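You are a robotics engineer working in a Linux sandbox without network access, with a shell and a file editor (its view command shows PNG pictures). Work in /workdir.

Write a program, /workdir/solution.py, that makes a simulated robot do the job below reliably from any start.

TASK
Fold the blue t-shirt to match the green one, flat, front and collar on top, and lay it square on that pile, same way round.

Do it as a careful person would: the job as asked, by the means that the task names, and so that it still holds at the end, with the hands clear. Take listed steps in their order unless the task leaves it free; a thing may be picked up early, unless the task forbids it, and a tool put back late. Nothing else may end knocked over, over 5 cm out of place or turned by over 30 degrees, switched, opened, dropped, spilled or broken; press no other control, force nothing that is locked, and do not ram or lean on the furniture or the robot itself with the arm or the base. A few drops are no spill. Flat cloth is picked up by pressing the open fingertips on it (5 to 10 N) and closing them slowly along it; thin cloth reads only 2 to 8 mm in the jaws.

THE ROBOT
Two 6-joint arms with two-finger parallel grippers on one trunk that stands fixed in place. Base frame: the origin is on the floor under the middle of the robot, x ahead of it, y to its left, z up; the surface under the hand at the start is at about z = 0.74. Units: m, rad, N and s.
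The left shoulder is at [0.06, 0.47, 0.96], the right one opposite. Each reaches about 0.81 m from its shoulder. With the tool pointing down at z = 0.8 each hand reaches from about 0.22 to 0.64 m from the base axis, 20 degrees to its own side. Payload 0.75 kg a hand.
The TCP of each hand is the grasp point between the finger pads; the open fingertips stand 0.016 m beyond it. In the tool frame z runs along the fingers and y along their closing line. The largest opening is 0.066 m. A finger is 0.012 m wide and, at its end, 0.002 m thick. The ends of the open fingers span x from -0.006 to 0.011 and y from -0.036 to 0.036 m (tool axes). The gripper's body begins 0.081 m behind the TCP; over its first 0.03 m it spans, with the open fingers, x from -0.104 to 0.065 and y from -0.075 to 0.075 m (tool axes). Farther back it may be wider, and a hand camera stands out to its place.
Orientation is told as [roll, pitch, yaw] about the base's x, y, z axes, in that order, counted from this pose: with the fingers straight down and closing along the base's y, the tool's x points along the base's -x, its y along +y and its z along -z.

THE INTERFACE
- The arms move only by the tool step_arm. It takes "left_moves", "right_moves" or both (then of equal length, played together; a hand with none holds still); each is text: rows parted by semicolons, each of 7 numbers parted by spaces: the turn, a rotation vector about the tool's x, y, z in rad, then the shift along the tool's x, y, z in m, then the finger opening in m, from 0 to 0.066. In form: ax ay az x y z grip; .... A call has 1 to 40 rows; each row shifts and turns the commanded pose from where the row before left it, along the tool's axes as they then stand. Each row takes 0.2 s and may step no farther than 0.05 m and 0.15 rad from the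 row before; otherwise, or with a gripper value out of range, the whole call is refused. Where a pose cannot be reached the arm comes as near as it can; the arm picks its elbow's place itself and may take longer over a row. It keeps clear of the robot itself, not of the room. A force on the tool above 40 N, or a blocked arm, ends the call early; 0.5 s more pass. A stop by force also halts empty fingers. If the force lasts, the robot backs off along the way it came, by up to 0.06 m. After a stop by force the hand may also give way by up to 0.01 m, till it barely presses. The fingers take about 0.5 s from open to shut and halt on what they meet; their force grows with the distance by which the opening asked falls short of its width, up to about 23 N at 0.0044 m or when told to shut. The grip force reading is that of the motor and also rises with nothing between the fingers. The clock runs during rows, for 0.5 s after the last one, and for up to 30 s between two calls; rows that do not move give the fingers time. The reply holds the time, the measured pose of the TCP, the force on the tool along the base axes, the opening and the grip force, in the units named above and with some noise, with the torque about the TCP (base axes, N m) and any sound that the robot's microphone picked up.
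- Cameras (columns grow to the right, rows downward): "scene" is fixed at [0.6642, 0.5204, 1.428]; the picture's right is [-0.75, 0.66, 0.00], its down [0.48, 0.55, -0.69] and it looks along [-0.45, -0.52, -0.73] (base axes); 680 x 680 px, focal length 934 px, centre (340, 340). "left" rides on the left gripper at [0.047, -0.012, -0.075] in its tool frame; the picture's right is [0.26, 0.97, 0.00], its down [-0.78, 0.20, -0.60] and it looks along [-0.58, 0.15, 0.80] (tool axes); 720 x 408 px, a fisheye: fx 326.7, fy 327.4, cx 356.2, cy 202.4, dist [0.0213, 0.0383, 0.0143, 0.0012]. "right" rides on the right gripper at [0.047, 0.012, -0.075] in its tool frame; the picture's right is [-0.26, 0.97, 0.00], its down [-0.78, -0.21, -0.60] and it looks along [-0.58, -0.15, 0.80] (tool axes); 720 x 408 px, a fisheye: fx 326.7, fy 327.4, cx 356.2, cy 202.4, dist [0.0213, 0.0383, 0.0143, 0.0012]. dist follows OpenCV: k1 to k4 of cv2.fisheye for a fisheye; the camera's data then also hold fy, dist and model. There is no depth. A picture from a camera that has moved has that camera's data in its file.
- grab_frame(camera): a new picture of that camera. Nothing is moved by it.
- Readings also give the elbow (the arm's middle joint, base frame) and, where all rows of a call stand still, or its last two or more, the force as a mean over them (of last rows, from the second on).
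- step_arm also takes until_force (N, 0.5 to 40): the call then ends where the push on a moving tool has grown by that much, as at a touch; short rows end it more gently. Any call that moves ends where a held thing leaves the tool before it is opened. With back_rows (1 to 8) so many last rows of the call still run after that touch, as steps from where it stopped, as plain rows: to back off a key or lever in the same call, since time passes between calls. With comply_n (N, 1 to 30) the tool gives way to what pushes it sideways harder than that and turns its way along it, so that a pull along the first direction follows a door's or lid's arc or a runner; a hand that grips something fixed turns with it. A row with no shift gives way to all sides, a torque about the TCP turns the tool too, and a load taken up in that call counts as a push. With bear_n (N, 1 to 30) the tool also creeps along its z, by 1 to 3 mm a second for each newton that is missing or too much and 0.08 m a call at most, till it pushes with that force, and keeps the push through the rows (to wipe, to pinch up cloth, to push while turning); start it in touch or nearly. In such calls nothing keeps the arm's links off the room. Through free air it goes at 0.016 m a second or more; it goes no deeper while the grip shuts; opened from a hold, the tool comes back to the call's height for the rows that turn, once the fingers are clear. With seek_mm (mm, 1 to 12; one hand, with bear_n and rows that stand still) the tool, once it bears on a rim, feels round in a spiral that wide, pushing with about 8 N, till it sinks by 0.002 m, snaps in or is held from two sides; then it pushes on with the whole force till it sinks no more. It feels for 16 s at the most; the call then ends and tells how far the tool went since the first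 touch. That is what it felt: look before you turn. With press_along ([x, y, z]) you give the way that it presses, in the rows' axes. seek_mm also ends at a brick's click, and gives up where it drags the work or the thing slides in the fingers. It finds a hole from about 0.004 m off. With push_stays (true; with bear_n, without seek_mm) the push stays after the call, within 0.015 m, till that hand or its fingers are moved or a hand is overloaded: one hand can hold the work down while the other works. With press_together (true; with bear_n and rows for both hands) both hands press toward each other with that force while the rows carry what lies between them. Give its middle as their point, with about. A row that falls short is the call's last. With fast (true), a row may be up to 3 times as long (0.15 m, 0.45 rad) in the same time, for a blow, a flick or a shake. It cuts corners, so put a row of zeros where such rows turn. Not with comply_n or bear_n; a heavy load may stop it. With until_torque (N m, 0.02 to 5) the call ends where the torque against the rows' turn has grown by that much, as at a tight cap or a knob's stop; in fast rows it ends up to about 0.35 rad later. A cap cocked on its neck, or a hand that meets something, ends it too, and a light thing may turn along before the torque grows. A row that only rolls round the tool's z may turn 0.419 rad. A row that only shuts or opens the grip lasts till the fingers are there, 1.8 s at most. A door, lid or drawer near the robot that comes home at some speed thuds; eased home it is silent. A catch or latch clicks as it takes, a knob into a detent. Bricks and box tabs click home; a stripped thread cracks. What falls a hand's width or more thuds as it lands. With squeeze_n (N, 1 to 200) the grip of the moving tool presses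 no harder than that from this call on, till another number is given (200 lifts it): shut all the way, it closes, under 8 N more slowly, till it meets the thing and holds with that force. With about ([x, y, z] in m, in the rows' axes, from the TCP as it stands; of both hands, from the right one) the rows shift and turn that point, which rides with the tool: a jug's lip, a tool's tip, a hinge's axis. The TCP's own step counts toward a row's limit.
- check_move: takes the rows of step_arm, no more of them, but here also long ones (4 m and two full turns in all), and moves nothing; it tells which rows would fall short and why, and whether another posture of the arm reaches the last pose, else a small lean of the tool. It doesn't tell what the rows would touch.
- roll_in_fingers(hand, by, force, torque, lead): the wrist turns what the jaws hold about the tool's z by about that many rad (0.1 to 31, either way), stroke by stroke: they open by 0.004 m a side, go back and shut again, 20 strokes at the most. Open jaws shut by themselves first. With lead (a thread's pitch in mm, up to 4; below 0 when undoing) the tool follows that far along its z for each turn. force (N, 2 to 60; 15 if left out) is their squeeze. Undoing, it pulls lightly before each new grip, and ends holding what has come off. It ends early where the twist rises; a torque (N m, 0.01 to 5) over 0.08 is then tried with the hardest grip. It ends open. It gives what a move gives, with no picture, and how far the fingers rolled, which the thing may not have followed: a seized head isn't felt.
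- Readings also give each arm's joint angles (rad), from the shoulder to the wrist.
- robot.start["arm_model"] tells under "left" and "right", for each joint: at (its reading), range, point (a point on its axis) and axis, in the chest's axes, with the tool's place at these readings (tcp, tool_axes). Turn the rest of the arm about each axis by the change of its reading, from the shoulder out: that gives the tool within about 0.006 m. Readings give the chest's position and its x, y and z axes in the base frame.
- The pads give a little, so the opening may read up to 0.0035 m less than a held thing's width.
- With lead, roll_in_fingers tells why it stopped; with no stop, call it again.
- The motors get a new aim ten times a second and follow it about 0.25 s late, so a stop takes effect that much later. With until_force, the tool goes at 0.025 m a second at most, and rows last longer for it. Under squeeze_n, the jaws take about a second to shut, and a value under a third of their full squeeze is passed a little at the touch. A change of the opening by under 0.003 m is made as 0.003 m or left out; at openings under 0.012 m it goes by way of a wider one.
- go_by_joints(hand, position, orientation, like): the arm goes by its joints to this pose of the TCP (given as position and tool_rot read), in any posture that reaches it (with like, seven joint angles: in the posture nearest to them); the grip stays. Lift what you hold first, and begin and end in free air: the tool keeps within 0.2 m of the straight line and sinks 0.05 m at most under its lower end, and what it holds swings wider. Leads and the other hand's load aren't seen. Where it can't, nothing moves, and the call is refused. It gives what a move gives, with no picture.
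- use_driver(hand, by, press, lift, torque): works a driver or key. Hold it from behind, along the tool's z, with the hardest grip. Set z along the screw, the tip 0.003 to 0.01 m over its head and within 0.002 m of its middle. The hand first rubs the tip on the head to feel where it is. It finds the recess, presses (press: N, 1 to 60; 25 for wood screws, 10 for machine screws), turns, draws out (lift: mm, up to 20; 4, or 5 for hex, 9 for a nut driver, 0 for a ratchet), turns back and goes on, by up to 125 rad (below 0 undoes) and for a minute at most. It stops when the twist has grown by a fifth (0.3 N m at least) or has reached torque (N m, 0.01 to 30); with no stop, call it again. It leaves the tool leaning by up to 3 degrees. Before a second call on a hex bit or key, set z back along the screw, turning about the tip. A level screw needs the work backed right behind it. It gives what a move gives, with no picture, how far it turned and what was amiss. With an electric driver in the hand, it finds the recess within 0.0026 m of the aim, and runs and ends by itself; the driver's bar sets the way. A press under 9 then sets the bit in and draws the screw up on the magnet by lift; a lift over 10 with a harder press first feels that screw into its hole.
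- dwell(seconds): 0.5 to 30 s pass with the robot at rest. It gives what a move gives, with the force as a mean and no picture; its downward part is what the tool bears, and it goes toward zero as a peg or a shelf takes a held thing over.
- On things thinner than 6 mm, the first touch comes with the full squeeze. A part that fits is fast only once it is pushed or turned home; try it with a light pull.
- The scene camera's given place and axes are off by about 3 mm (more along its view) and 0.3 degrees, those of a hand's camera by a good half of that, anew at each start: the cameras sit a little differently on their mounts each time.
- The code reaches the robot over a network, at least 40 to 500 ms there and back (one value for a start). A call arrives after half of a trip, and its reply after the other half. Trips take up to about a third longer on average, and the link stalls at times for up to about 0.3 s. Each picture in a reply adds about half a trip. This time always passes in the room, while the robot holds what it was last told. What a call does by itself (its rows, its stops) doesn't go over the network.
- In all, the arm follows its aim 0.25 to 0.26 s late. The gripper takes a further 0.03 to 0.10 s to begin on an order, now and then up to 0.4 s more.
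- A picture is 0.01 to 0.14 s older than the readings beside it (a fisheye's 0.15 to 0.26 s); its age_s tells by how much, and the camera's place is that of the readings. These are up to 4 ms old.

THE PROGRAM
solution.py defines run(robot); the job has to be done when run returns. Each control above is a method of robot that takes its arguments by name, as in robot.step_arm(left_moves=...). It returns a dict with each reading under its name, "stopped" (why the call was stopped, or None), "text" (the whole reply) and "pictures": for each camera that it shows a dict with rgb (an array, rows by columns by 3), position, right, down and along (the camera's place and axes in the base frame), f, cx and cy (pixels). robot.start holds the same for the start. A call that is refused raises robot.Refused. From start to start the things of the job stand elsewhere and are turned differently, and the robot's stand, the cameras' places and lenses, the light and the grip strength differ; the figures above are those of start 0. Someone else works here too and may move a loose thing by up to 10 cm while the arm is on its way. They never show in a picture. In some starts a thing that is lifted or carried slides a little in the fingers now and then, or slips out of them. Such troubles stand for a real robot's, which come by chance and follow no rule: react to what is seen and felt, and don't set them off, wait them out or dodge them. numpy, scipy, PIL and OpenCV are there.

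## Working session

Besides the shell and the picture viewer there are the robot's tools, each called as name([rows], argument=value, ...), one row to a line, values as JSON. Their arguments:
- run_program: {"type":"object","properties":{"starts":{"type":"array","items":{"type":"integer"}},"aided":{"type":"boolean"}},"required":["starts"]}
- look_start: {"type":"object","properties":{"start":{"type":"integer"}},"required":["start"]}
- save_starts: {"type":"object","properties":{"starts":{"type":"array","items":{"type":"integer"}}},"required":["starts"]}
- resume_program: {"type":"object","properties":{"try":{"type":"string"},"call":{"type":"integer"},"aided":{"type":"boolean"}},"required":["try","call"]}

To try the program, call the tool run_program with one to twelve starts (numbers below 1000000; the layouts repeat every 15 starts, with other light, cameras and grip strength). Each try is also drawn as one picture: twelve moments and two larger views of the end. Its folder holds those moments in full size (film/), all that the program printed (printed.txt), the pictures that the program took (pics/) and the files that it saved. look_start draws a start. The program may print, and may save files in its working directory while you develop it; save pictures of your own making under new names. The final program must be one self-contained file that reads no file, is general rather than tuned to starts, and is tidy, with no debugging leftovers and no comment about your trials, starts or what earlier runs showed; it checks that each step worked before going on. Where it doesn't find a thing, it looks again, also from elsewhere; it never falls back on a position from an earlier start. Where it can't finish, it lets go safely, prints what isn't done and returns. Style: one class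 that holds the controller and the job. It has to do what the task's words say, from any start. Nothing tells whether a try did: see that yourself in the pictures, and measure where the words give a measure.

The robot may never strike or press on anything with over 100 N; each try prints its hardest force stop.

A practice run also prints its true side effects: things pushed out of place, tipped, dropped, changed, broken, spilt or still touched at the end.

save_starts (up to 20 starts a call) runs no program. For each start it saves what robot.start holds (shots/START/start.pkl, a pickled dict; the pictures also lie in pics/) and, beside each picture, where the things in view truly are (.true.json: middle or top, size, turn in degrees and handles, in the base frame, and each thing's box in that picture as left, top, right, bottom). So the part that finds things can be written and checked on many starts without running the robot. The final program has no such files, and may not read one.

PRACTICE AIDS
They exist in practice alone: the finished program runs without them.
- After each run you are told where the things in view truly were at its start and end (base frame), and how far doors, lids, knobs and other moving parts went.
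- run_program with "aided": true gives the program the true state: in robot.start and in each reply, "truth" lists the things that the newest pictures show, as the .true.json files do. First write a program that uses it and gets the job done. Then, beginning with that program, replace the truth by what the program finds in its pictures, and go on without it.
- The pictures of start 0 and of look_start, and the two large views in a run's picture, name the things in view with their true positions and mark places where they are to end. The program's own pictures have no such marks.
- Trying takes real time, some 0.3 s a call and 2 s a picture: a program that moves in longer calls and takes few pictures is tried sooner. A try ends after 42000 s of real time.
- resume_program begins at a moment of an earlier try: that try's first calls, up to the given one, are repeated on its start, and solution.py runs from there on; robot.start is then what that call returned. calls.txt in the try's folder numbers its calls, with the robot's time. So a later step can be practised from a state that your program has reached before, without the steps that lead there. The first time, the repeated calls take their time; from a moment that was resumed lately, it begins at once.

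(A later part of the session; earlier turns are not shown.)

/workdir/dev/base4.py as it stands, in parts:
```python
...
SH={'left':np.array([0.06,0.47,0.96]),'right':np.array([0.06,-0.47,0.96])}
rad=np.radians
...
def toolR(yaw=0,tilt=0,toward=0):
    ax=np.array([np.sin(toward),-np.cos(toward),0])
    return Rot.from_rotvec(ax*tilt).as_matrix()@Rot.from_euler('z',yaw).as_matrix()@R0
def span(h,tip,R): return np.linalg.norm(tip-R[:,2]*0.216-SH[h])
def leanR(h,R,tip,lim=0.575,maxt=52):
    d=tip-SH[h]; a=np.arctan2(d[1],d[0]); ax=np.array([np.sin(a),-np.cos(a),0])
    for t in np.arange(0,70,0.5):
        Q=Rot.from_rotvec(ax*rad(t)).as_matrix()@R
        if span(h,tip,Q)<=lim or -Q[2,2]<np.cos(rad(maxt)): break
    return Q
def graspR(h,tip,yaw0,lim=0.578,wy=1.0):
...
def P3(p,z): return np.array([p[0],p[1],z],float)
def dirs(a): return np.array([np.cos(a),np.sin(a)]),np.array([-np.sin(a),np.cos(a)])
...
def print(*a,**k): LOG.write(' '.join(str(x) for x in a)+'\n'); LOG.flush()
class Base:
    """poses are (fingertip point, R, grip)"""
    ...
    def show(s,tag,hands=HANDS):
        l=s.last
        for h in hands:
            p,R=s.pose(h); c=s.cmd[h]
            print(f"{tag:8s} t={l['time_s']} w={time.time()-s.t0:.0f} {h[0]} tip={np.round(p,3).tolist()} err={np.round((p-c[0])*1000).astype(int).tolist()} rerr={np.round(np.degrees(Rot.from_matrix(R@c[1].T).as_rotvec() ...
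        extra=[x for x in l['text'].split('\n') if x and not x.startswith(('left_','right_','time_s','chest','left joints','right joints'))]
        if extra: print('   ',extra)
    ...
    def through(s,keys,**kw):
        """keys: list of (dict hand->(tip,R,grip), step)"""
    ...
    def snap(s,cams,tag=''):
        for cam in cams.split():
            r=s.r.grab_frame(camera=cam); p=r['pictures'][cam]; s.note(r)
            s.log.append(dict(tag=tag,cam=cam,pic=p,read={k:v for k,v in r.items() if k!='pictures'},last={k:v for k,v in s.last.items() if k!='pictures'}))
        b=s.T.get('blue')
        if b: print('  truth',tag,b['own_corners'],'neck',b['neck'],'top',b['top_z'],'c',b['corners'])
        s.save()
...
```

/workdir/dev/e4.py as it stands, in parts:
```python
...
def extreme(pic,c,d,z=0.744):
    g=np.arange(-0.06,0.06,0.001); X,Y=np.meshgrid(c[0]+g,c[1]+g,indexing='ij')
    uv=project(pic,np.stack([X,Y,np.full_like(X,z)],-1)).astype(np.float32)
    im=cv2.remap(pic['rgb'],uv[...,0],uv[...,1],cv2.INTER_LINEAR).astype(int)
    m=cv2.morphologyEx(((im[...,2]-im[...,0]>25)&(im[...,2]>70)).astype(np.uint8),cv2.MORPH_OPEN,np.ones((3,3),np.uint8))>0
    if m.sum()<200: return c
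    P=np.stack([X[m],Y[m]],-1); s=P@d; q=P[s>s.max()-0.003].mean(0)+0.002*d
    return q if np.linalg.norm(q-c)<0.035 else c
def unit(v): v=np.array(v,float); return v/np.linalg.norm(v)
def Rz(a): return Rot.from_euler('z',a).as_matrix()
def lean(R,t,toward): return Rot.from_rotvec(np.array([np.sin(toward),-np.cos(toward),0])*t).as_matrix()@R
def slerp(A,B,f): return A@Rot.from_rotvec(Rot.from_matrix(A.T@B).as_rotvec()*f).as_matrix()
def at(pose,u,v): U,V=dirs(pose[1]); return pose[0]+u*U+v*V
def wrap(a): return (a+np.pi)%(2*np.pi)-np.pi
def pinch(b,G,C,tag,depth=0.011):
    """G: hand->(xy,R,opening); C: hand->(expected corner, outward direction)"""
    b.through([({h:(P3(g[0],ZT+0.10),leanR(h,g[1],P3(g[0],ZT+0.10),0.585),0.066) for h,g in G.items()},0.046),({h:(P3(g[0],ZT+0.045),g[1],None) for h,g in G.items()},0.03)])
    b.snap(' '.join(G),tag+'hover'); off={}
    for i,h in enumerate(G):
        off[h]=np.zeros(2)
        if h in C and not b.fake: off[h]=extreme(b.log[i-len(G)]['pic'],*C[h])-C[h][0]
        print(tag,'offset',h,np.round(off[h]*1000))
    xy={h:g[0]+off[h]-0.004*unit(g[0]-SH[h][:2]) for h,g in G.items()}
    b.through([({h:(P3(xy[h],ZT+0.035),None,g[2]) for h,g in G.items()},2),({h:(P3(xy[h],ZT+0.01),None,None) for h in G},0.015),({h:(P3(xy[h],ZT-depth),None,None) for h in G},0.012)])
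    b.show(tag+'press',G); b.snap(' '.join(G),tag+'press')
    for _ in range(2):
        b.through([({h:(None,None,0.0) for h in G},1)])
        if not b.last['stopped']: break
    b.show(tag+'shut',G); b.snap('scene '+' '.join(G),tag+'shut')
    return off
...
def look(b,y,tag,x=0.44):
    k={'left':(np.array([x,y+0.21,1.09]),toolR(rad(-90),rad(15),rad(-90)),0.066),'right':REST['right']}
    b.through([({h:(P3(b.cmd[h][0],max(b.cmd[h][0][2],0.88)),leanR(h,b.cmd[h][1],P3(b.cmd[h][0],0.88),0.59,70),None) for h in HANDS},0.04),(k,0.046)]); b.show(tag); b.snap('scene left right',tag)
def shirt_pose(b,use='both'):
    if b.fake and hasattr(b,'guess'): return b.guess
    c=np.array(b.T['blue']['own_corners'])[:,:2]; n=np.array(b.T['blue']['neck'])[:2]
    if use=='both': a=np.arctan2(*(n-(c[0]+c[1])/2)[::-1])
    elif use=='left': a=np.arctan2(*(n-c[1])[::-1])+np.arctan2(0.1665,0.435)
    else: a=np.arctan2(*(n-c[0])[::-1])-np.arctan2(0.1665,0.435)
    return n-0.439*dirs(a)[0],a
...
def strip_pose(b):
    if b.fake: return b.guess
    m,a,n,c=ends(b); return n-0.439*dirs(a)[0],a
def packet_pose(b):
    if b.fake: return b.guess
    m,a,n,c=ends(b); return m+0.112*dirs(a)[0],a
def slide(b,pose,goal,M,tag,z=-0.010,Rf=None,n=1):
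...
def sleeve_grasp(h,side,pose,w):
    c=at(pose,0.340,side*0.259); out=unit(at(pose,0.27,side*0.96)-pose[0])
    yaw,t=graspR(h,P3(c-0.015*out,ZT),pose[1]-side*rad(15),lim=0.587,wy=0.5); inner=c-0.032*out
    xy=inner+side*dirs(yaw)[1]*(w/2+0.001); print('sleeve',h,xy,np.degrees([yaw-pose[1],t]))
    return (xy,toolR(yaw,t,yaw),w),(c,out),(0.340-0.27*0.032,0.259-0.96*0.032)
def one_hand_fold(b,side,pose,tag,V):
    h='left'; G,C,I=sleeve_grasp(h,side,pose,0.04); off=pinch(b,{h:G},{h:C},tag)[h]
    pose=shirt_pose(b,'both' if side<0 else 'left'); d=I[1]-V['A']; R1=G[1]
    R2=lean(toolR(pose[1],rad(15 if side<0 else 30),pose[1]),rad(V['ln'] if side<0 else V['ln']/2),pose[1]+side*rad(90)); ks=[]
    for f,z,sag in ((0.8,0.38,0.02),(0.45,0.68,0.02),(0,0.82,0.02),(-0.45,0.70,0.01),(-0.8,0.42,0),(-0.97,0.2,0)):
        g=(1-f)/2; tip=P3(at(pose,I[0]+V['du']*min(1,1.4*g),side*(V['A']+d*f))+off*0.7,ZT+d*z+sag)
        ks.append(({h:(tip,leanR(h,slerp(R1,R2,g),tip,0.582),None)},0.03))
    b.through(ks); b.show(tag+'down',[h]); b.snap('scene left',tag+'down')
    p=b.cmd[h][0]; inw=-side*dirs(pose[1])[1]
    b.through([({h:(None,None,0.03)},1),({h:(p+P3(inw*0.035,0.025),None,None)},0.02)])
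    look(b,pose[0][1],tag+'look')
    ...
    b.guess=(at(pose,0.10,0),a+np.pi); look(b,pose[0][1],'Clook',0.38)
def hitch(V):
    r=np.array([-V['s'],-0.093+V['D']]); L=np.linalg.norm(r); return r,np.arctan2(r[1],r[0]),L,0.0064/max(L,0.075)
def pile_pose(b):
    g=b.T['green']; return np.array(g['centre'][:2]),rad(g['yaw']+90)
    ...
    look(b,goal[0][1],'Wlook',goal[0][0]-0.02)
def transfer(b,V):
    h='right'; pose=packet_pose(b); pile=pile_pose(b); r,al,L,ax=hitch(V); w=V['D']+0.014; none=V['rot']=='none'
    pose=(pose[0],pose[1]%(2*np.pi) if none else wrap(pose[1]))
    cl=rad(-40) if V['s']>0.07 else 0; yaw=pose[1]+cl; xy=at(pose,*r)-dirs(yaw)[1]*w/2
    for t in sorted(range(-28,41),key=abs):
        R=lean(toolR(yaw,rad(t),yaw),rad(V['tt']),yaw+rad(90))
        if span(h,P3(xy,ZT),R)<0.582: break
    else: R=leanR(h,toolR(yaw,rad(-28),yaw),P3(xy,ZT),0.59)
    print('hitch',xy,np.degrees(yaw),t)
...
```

```bash
cd /workdir/dev; python3 - <<'E'
s=open('e4.py').read()
head=s[:s.index('def pinch(b,G,C')]
mid=s[s.index("REST={"):s.index('def one_hand_fold')]
turn=s[s.index('def hitch(V)'):s.index('def transfer(b,V)')]
new=r'''
def pinch(b,G,C,tag,depth=0.011,z=0.744):
    """G: hand->(xy,R,opening); C: hand->(expected corner, outward direction)"""
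    b.through([({h:(P3(g[0],ZT+0.10),g[1],0.066) for h,g in G.items()},0.046)]); off={h:np.zeros(2) for h in G}; first={}; todo=list(G)
    for k in range(3):
        t=tag+'x'*k
        b.through([({h:(P3(G[h][0]+off[h],ZT+0.045),G[h][1],0.066) for h in todo},0.03)]); b.snap(' '.join(todo),t+'hover')
        for i,h in enumerate(todo):
            if h in C and not b.fake: off[h]=extreme(b.log[i-len(todo)]['pic'],C[h][0]+off[h],C[h][1],z)-C[h][0]
            print(t,'offset',h,np.round(off[h]*1000)); first.setdefault(h,off[h])
        xy={h:G[h][0]+off[h]-0.004*unit(G[h][0]-SH[h][:2])-(0.005*k*C[h][1] if h in C else 0) for h in todo}
        b.through([({h:(P3(xy[h],ZT+0.035),None,G[h][2]) for h in todo},2),({h:(P3(xy[h],ZT+0.01),None,None) for h in todo},0.015),({h:(P3(xy[h],ZT-depth-0.003*k),None,None) for h in todo},0.012)])
        b.show(t+'press',todo); b.snap(' '.join(todo),t+'press')
        for _ in range(2):
            b.through([({h:(None,None,0.0) for h in todo},1)])
            if not b.last['stopped']: break
        b.show(t+'shut',todo); b.snap('scene '+' '.join(todo),t+'shut')
        todo=[h for h in todo if b.last[h+'_opening']<0.0006]
        if not todo: break
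        b.through([({h:(P3(xy[h],ZT+0.05),None,None) for h in todo},0.03)])
    return first
def two_hand_fold(b,side,pose,goal,tag,V):
    A=V['A']; own,other=('left','right') if side>0 else ('right','left'); D=V['hD']; w=D+0.007
    G={}; C={}; I={}; G[own],C[own],I[own]=sleeve_grasp(own,side,pose,0.04)
    I[other]=(0.707*D,0.1665-0.707*D); p=at(pose,I[other][0],side*I[other][1]); yaw=pose[1]+rad(45*side)
    for _ in range(2):
        xy=p+side*dirs(yaw)[1]*(w/2+0.001); yaw,t=graspR(other,P3(xy,ZT),pose[1]+rad(45*side),wy=0.5)
    G[other]=(xy,toolR(yaw,t,yaw),w); C[other]=(at(pose,0,side*0.1665),unit(at(pose,-1,side)-pose[0]))
    off=pinch(b,G,C,tag)
    R1={h:Rz(goal[1]-pose[1])@G[h][1] for h in HANDS}
    R2={own:toolR(goal[1]),other:lean(toolR(goal[1]),rad(V['ln']),goal[1]+side*rad(90))}
    def key(f,g):
        k={}
        for h in HANDS:
            u,v,z=f(h); tip=P3(at(goal,u,v)+0.7*off[h],ZT+z); k[h]=(tip,leanR(h,slerp(R1[h],R2[h],g),tip,0.582),None)
        return k
    d={h:I[h][1]-A for h in HANDS}
    hz={own:0.07 if side<0 else 0.035,other:0.025}; sh={own:0.02 if side<0 else 0.007,other:0.006}
    end=key(lambda h:(I[h][0],side*(A+d[h]-sh[h]),hz[h]+0.017),0)
    b.through([({h:(P3(b.cmd[h][0]+(end[h][0]-b.cmd[h][0])*f,ZT+hz[h]*min(1,0.5+f)+0.017),slerp(b.cmd[h][1],end[h][1],f),None) for h in HANDS},0.03) for f in (0.15,0.5,1)])
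    b.show(tag+'drag'); b.snap('scene',tag+'drag'); ks=[]; b.guess=goal
    for f,z,sag in ((0.45,0.68,0.02),(0,0.82,0.02),(-0.45,0.70,0.01),(-0.8,0.42,0),(-0.97,0.2,0)):
        ks.append((key(lambda h:(I[h][0]+V['du']*(h==own)*(1-f)/2,side*(A+d[h]*f),max(hz[h]*(f>0),d[h]*z,0.028)+sag),(1-f)/2),0.03))
    b.through(ks); b.show(tag+'down'); b.snap('scene left right',tag+'down'); inw=-side*dirs(goal[1])[1]
    b.through([({h:(None,None,0.03) for h in HANDS},1),({h:(b.cmd[h][0]+P3(inw*(0.035 if h==other else 0.005),0.025),None,None) for h in HANDS},0.02)])
    look(b,goal[0][1],tag+'look')
SG={'left':1,'right':-1}
def true_corner(b,c):
    cs=np.array(b.T['blue']['corners'])[:,:2]; q=cs[np.argmin(np.linalg.norm(cs-c,axis=1))]
    return q if np.linalg.norm(q-c)<0.03 and not b.fake else c
def rel(pose,u,v): return at(pose,u,v)-pose[0]
def collar_fold(b,pose,V):
    w=0.044; G={}; C={}
    for h,S in SG.items():
        c=at(pose,0.427,S*0.088); out=unit(rel(pose,0.45,S*0.89)); xy=c+rel(pose,V['cu'],-S*0.014)
        yaw,t=graspR(h,P3(xy,ZT),pose[1]-S*rad(35),lim=0.586,wy=2); G[h]=(xy,toolR(yaw,t,yaw),w); C[h]=(c,out); print('collar',h,xy,np.degrees([yaw-pose[1],t]))
    off=pinch(b,G,C,'C',depth=0.010,z=0.747)
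    pose=strip_pose(b); a=pose[1]; u0=0.405; u1=V['u1']; H=V['h']; p0={h:b.cmd[h][0][:2] for h in HANDS}
    R2={h:lean(toolR(a-S*rad(90),rad(33),a-S*rad(90)),rad(5),a) for h,S in SG.items()}; ks=[]
    for f,z,sag in ((0.04,0.35*H,0.02),(0.12,0.7*H,0.02),(0.28,H,0.02),(0.5,H,0.017),(0.72,H,0.017),(0.88,0.5*(H+0.035),0.005),(1,0.035,0)):
        k={}
        for h,S in SG.items():
            tip=P3(p0[h]+rel(pose,(u1-u0)*f-0.004,-S*0.004*(1-f)),ZT+z+sag); k[h]=(tip,leanR(h,slerp(G[h][1],R2[h],min(1,f*1.6)),tip,0.586),None)
        ks.append((k,0.03))
    b.through(ks); b.show('Cdown'); b.snap('scene left right','Cdown')
    b.through([({h:(None,None,0.03) for h in HANDS},1),({h:(b.cmd[h][0]+P3(rel(pose,-0.004,S*0.03),0.05),None,None) for h,S in SG.items()},0.02)])
    b.guess=(at(pose,0.10,0),a+np.pi); look(b,pose[0][1],'Clook',0.38)
def hem_fold(b,pose,V):
    w=0.046; G={}; C={}; a=pose[1]
    for h,S in SG.items():
        c=true_corner(b,at(pose,0,S*0.092)); y=a-S*rad(90)
        G[h]=(c+rel(pose,0.012,-S*0.020),toolR(y,rad(33),y),w); C[h]=(c,unit(rel(pose,-1,S)))
    off=pinch(b,G,C,'H',depth=0.008,z=0.748); p0={h:b.cmd[h][0][:2] for h in HANDS}
    a=strip_pose(b)[1]; pose=(pose[0],a); d=V['uf']-0.033; ks=[]
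    for f,z,sag in ((0.85,0.25,0.02),(0.5,0.6,0.02),(0,0.82,0.02),(-0.45,0.66,0.01),(-0.8,0.42,0),(-1,0.22,0)):
        k={}
        for h,S in SG.items():
            tip=P3(p0[h]+rel(pose,d*(1-f)+0.004,0),ZT+d*z+sag); y=a-S*rad(90-V['hy']*(1-f)/2)
            k[h]=(tip,leanR(h,toolR(y,rad(33),y),tip,0.586),None)
        ks.append((k,0.035))
    b.through(ks); b.show('Hdown'); b.snap('scene left right','Hdown')
    b.through([({h:(None,None,0.03) for h in HANDS},1),({h:(b.cmd[h][0]+P3(rel(pose,0.012,S*0.02),0.04),None,None) for h,S in SG.items()},0.02)])
    b.guess=(at(pose,0.33,0),a); look(b,pose[0][1],'Hlook',0.46)
VIEW=(np.array([0.44,0.24,1.0]),toolR(rad(-90),rad(42),rad(-90)),0.066)
def finish(b,pile,o):
    h='right'; p=b.cmd[h][0]
    b.through([({h:(None,None,0.026)},1),({h:(p+P3(o*0.03,0.02),None,None)},0.015),({h:(p+P3(o*0.03,0.11),None,None)},0.04),({h:(P3(at(pile,0,-0.12),1.03),toolR(pile[1]+rad(90),rad(5),pile[1]+rad(90)),0.066)},0.046),({'left':(np.array([min(0.45,pile[0][0]),0.05,1.04]),toolR(rad(-90),rad(33),rad(-90)),0.066)},0.046)])
    b.show('Tend',[h]); b.snap('scene left right','Tend'); print(b.T)
def hang(b,V):
    h='right'; pose=packet_pose(b); pile=pile_pose(b); flip=V['T']=='A'; S=-1 if flip else 1
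    c=true_corner(b,at(pose,-0.112,S*0.092)); out=unit(rel(pose,-1,S)); D=V['D']; w=min(0.066,D+0.014)
    cl=np.arctan2(*(-out)[::-1])+rad(V['cl']); inner=c-D*out; xy=inner-dirs(cl)[0]*w/2
    yaw=wrap(cl-rad(90)); dg=pile[1]-rad(41)
    if flip: dy=wrap(dg+np.pi-(pose[1]+rad(41)))
    else:
        dy=(pile[1]-pose[1])%(2*np.pi)-2*np.pi
        if pile[1]<rad(-5): dy+=2*np.pi
    R=toolR(yaw,0,yaw); R=leanR(h,R,P3(xy,ZT),0.585); print('hitch',xy,np.degrees([yaw,dy]))
    b.through([({'left':VIEW,h:(P3(xy+[-0.03,-0.05],0.90),toolR(yaw),0.066)},0.046)])
    pinch(b,{h:(xy,R,w)},{h:(c,out)},'T',depth=0.007,z=0.752); p=b.cmd[h][0][:2]; l=0.285-D; top=0.782
    def K(xy,z,y,ln=0):
        tip=P3(xy,z); return {h:(tip,leanR(h,lean(toolR(y),rad(ln),dg),tip,0.58),None)}
    b.through([(K(p-out*0.005,ZT+0.05,yaw),0.025),(K(p-out*0.03,ZT+0.17,yaw),0.03),(K(p-out*0.035,top+l+0.045,yaw),0.03)])
    b.show('Tup',[h]); b.snap('scene left right','Tup')
    g=dirs(dg)[0]; e=at(pile,-0.1145,0.0945)+g*(D-0.008); far=e+g*(l+V['dl'])
    b.through([(K(p-out*0.035+(far-p+out*0.035)*f,top+l+0.045,yaw+dy*f),0.03) for f in np.arange(1,9)/8]+[({'left':(np.array([0.45,0.08,1.0]),toolR(rad(-85),rad(45),rad(-85)),0.066)},0.046)])
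    b.show('Tover',[h]); b.snap('scene left right','Tover'); y=yaw+dy; ks=[]
    for f in (0.08,0.25,0.45,0.65,0.8,0.92,1):
        z=l*((1-f)*(1-V['taut'])+V['taut']*np.sqrt(1-f*f)*(1-0.3*f*f))
        ks.append((K(far+(e-far)*f,top+0.012+z-0.008*(1-f),y,V['tl']*f),0.025))
    b.through(ks[:3]); b.snap('scene left','Tmid'); b.through(ks[3:]); b.show('Tdown',[h]); b.snap('scene left right','Tdown')
    finish(b,pile,-g)
def side_drag(b,V):
    h='right'; pose=packet_pose(b); pile=pile_pose(b); r,al,L,ax=hitch(V); w=V['D']+0.014; pose=(pose[0],wrap(pose[1]))
    yaw=pose[1]; xy=at(pose,*r)-dirs(yaw)[1]*w/2
    for t in range(41):
        R=toolR(yaw,rad(t),yaw)
        if span(h,P3(xy,ZT),R)<0.582: break
    b.through([({'left':(np.array([0.42,0.28,1.04]),toolR(rad(-90),rad(30),rad(-90)),0.066),h:(P3(xy+[0,-0.05],0.90),toolR(yaw),0.066)},0.046)])
    pinch(b,{h:(xy,R,w)},{},'T',depth=0.006)
    th0=pose[1]+al; th1=pile[1]+al; Lh=0.13
    A=b.cmd[h][0][:2]-Lh*dirs(th0)[0]; A1=at(pile,*r)-Lh*dirs(th1)[0]; path=[(A,th0)]
    m=np.linalg.norm(A1-A); T0,T1=m*dirs(th0)[0],m*dirs(th1)[0]
    for t in np.linspace(0,1,int(m/0.018)+2)[1:]:
        p=(2*t**3-3*t*t+1)*A+(t**3-2*t*t+t)*T0+(3*t*t-2*t**3)*A1+(t**3-t*t)*T1
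        d=(6*t*t-6*t)*(A-A1)+(3*t*t-4*t+1)*T0+(3*t*t-2*t)*T1; path.append((p,np.arctan2(d[1],d[0])))
    P=np.array([p+Lh*dirs(a)[0] for p,a in path]); rest=np.r_[np.cumsum(np.linalg.norm(np.diff(P,axis=0),axis=1)[::-1])[::-1],0]; ks=[]
    for i,((_,a),p) in enumerate(zip(path,P)):
        z=min(0.02+1.0*(rest[0]-rest[i]),0.042+np.interp(rest[i],[0,0.02,0.06,0.13,0.22],[0.014,0.6*V['hh'],V['hh'],V['hh'],V['hh']-0.03]))
        tip=P3(p,ZT+z+np.interp(rest[i],[0,0.07],[0.0,0.016])); Q=lean(toolR(yaw+a-th0),rad(V['tl']),yaw+a-th0+rad(90))
        ks.append(({h:(tip,leanR(h,slerp(Rz(a-th0)@R,Q,min(1,i/4)),tip,0.582),None)},0.03))
    i1=int(np.argmax(rest<0.17)); i2=int(np.argmax(rest<0.07))
    b.through(ks[:i1]); b.show('Tup',[h]); b.snap('scene left right','Tup')
    b.through(ks[i1:i2]); b.through([({'left':(np.array([min(0.46,pile[0][0]),0.10,1.04]),toolR(rad(-90),rad(33),rad(-90)),0.066)},0.046)]); b.snap('scene left','Tmid')
    b.through(ks[i2:]); b.show('Tdown',[h]); b.snap('scene left right','Tdown')
    finish(b,pile,-dirs(pile[1])[1])
BASE=dict(A=0.094,du=0.004,ln=35,hD=0.042,h=0.08,u1=0.018,cu=-0.008,uf=0.2125,hy=20,rot='two',pz=-0.002,s=0,D=0.042,cl=0,tl=15,hh=0.09,T='A',dl=0.01,taut=0.6)
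VARS={0.2262:dict(), 0.2661:dict(cl=-40,hD=0.036), 0.3554:dict(taut=1.0,dl=0.04,ln=20), 0.367:dict(cl=40,du=0.01), 0.3826:dict(D=0.055,hD=0.036,ln=45), 0.4006:dict(taut=0.1,tl=0,du=0),
      0.2453:dict(T='B',cl=30,tl=0), 0.3821:dict(T='B',cl=30,dl=0.04,taut=1,h=0.12,cu=-0.003), 0.245:dict(T='B',cl=30,D=0.034,hD=0.036),
      0.2651:dict(T='C',D=0.036,hh=0.07,tl=20,cu=-0.003), 0.3841:dict(T='C',D=0.036,hh=0.11,tl=0,h=0.12), 0.2657:dict(T='C',D=0.036,s=0.025,hh=0.09,tl=20)}
def run(robot):
    b=Base(robot); b.fake=type(robot).__name__=='Fake'; b.show('start'); V={**BASE,**VARS[robot.start['left_position'][1]]}; print(V,b.fake)
    pose=shirt_pose(b); g=b.T['green']; ymax=g['centre'][1]+0.095*abs(np.sin(rad(g['yaw'])))+0.115*abs(np.cos(rad(g['yaw'])))
    if V['T']=='B' and g['yaw']+90<-5: V['cl']=-30
    slide(b,pose,(np.array([0.28,max(0.02,ymax+0.30)]),rad(-4)),{'left':(0.24,0.09),'right':(0.11,-0.12)},'pre')
    two_hand_fold(b,-1,shirt_pose(b),(np.array([0.272,-0.005]),rad(-6)),'R',V)
    pose=shirt_pose(b,'left'); two_hand_fold(b,1,pose,(np.array([0.272,max(0.025,pose[0][1]+0.025)]),rad(0)),'L',V)
    if V['T']=='A': hem_fold(b,strip_pose(b),V); return hang(b,V)
    slide(b,strip_pose(b),(np.array([0.24,0.0]),0.0),{'left':(0.22,0),'right':(0.035,0)},'mv',z=-0.008,Rf=lambda h,ps:toolR(rad(-20),rad(30),rad(-95)) if h=='left' else toolR(rad(90),rad(25),rad(90)))
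    b.through([({'left':(np.array([0.52,0.13,0.86]),None,None),'right':(np.array([0.36,-0.13,0.86]),None,None)},0.046)])
    collar_fold(b,strip_pose(b),V)
    if V['T']=='B': return hang(b,V)
    turn(b,V); side_drag(b,V)
'''
open('e5.py','w').write(head+mid+turn+new)
E
cat base4.py e5.py > ../solution.py; python3 fake.py 12 27 3 18 4 13 21 0 8 9 10 11 2>&1 | cut -c1-150 | head -60; grep -E "^(hitch)" log.txt; grep -E "^(pre1|Rdrag)" ../runs/006_start{27,8,18,11}/log.txt | cut -c18-140; grep -E "truth (pre2|Rlook|Rdrag)" ../runs/006_start{27,8,18,11}/log.txt | cut -c18-170
```

```text
12 time 102
27 time 104
3 time 103
18 time 102
4 time 103
13 time 103
!! 21 t=110.0 reach right [ 0.41  -0.374  0.977] 0.013 [ 14.   4. 101.   2.  77. 175.]
21 time 114
!! 0 t=109.0 reach right [ 0.402 -0.215  0.945] 0.009 [ 42.  17.  91. -13.  74. 175.]
0 time 114
!! 8 t=109.0 reach right [ 0.289 -0.26   0.932] 0.008 [ 51.  -2. 119. -15.  66. 175.]
8 time 114
!! 9 t=90.9 hands 0.039 [0.445 0.062 0.844] [ 0.358 -0.031  0.844]
9 time 128
!! 10 t=91.3 hands 0.039 [0.442 0.061 0.844] [ 0.354 -0.031  0.844]
10 time 128
!! 11 t=89.7 hands 0.035 [0.464 0.072 0.843] [ 0.416 -0.042  0.843]
11 time 126
hitch [ 0.49989949 -0.05710051] [-45.  96.]
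hitch [ 0.49180503 -0.03974188] [-85.  96.]
hitch [ 0.49989949 -0.05710051] [-45.  76.]
hitch [ 0.51725812 -0.06519497] [-5. 76.]
hitch [ 0.50555635 -0.05144365] [-45.  89.]
hitch [ 0.49989949 -0.05710051] [-45. 104.]
hitch [ 0.44934744 -0.06954845] [  75. -166.]
hitch [ 0.44934744 -0.06954845] [  75. -173.]
hitch [ 0.45114059 -0.07417003] [  75. -178.]
27/log.txt:pre1     t=4.9 w=158 l tip=[0.528, 0.158, 0.743] err=[3, -1, 9] rerr=[-0.4, -0.8, -0.0] F=[-6.8, 4.0, 4.7] o=0.0
27/log.txt:pre1     t=4.9 w=158 r tip=[0.384, -0.033, 0.741] err=[3, 8, 7] rerr=[1.0, -0.5, -0.1] F=[4.6, 7.0, 7.9] o=0.0 g
27/log.txt:Rdrag    t=18.8 w=619 l tip=[0.29, -0.135, 0.78] err=[3, 4, -2] rerr=[0.9, -0.7, -0.2] F=[-1.2, 2.3, 1.1] o=0.00
27/log.txt:Rdrag    t=18.8 w=619 r tip=[0.574, -0.247, 0.812] err=[-6, 0, -15] rerr=[-0.2, 1.9, 0.2] F=[8.2, 3.7, -0.6] o=0
8/log.txt:pre1     t=5.5 w=225 l tip=[0.529, 0.139, 0.744] err=[3, 2, 10] rerr=[-0.5, -0.6, 0.1] F=[-6.9, 5.1, 6.1] o=0.0 g
8/log.txt:pre1     t=5.5 w=225 r tip=[0.383, -0.052, 0.744] err=[2, 11, 10] rerr=[1.6, -0.7, 0.2] F=[2.6, 6.4, 9.2] o=0.0 g
8/log.txt:Rdrag    t=18.3 w=637 l tip=[0.288, -0.131, 0.768] err=[0, 7, -14] rerr=[1.7, 0.2, -0.2] F=[1.9, -4.4, -0.3] o=0.
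8/log.txt:Rdrag    t=18.3 w=637 r tip=[0.575, -0.244, 0.808] err=[-4, 2, -19] rerr=[-0.1, 2.3, 0.2] F=[8.8, 3.6, -1.3] o=0.
18/log.txt:pre1     t=5.0 w=175 l tip=[0.525, 0.238, 0.74] err=[-1, -1, 6] rerr=[-0.4, -0.5, -0.0] F=[-6.8, 1.8, 5.5] o=0.0
18/log.txt:pre1     t=5.0 w=175 r tip=[0.382, 0.043, 0.741] err=[0, 4, 7] rerr=[0.5, -0.4, 0.1] F=[-5.7, -6.4, 2.9] o=0.0 g
18/log.txt:Rdrag    t=16.8 w=606 l tip=[0.292, -0.134, 0.781] err=[4, 4, -1] rerr=[1.1, -0.1, 0.0] F=[-1.9, 6.2, 2.0] o=0.0
18/log.txt:Rdrag    t=16.8 w=606 r tip=[0.576, -0.244, 0.81] err=[-4, 3, -17] rerr=[-0.1, 1.7, -0.1] F=[6.8, 2.9, -1.6] o=0
11/log.txt:pre1     t=5.1 w=189 l tip=[0.523, 0.196, 0.739] err=[-3, -3, 5] rerr=[-0.4, -0.1, -0.1] F=[-6.8, 3.6, 2.6] o=0.
11/log.txt:pre1     t=5.1 w=189 r tip=[0.381, 0.003, 0.742] err=[-1, 4, 8] rerr=[0.5, -0.6, 0.1] F=[-4.0, -6.7, 2.3] o=0.0 
11/log.txt:Rdrag    t=20.3 w=705 l tip=[0.291, -0.134, 0.781] err=[3, 4, -1] rerr=[1.2, -0.2, -0.2] F=[-3.4, 9.4, 1.0] o=0.
11/log.txt:Rdrag    t=20.3 w=705 r tip=[0.577, -0.244, 0.809] err=[-3, 3, -18] rerr=[-0.2, 1.7, -0.2] F=[8.7, 3.3, -1.9] o=
27/log.txt:  truth pre2 [[0.274, -0.082, 0.742], [0.295, 0.25, 0.742], [0.619, 0.327, 0.742], [0.619, -0.175, 0.742]] neck [0.709, 0.076, 0.742] top 0.75
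27/log.txt:  truth Rdrag [[0.289, -0.144, 0.782], [0.28, 0.161, 0.742], [0.628, 0.229, 0.742], [0.588, -0.248, 0.811]] neck [0.699, -0.029, 0.742] top 0.
27/log.txt:  truth Rlook [[0.293, -0.035, 0.759], [0.28, 0.161, 0.742], [0.628, 0.229, 0.742], [0.598, 0.026, 0.764]] neck [0.699, -0.029, 0.742] top 0.7
8/log.txt:  truth pre2 [[0.276, -0.098, 0.742], [0.296, 0.234, 0.742], [0.631, 0.304, 0.742], [0.619, -0.2, 0.742]] neck [0.715, 0.05, 0.742] top 0.751 c
8/log.txt:  truth Rdrag [[0.289, -0.136, 0.768], [0.29, 0.176, 0.742], [0.64, 0.233, 0.743], [0.594, -0.247, 0.8]] neck [0.705, -0.027, 0.742] top 0.812 
8/log.txt:  truth Rlook [[0.289, -0.022, 0.764], [0.293, 0.179, 0.742], [0.64, 0.232, 0.742], [0.628, 0.002, 0.756]] neck [0.704, -0.027, 0.742] top 0.77
18/log.txt:  truth pre2 [[0.268, -0.005, 0.742], [0.286, 0.328, 0.742], [0.596, 0.405, 0.741], [0.581, -0.089, 0.742]] neck [0.688, 0.155, 0.742] top 0.7
18/log.txt:  truth Rdrag [[0.278, -0.141, 0.776], [0.185, 0.142, 0.745], [0.479, 0.341, 0.743], [0.618, -0.133, 0.741]] neck [0.635, 0.127, 0.742] top 0.
18/log.txt:  truth Rlook [[0.271, -0.132, 0.759], [0.185, 0.142, 0.745], [0.479, 0.341, 0.743], [0.618, -0.134, 0.741]] neck [0.635, 0.127, 0.742] top 0.
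11/log.txt:  truth pre2 [[0.265, -0.041, 0.742], [0.292, 0.29, 0.742], [0.646, 0.344, 0.742], [0.574, -0.153, 0.742]] neck [0.7, 0.082, 0.742] top 0.755 
11/log.txt:  truth Rdrag [[0.286, -0.135, 0.771], [0.224, 0.152, 0.747], [0.548, 0.3, 0.743], [0.606, -0.182, 0.743]] neck [0.667, 0.064, 0.742] top 0.78
11/log.txt:  truth Rlook [[0.286, -0.069, 0.757], [0.224, 0.151, 0.747], [0.546, 0.3, 0.742], [0.607, -0.182, 0.743]] neck [0.666, 0.064, 0.742] top 0.77
```

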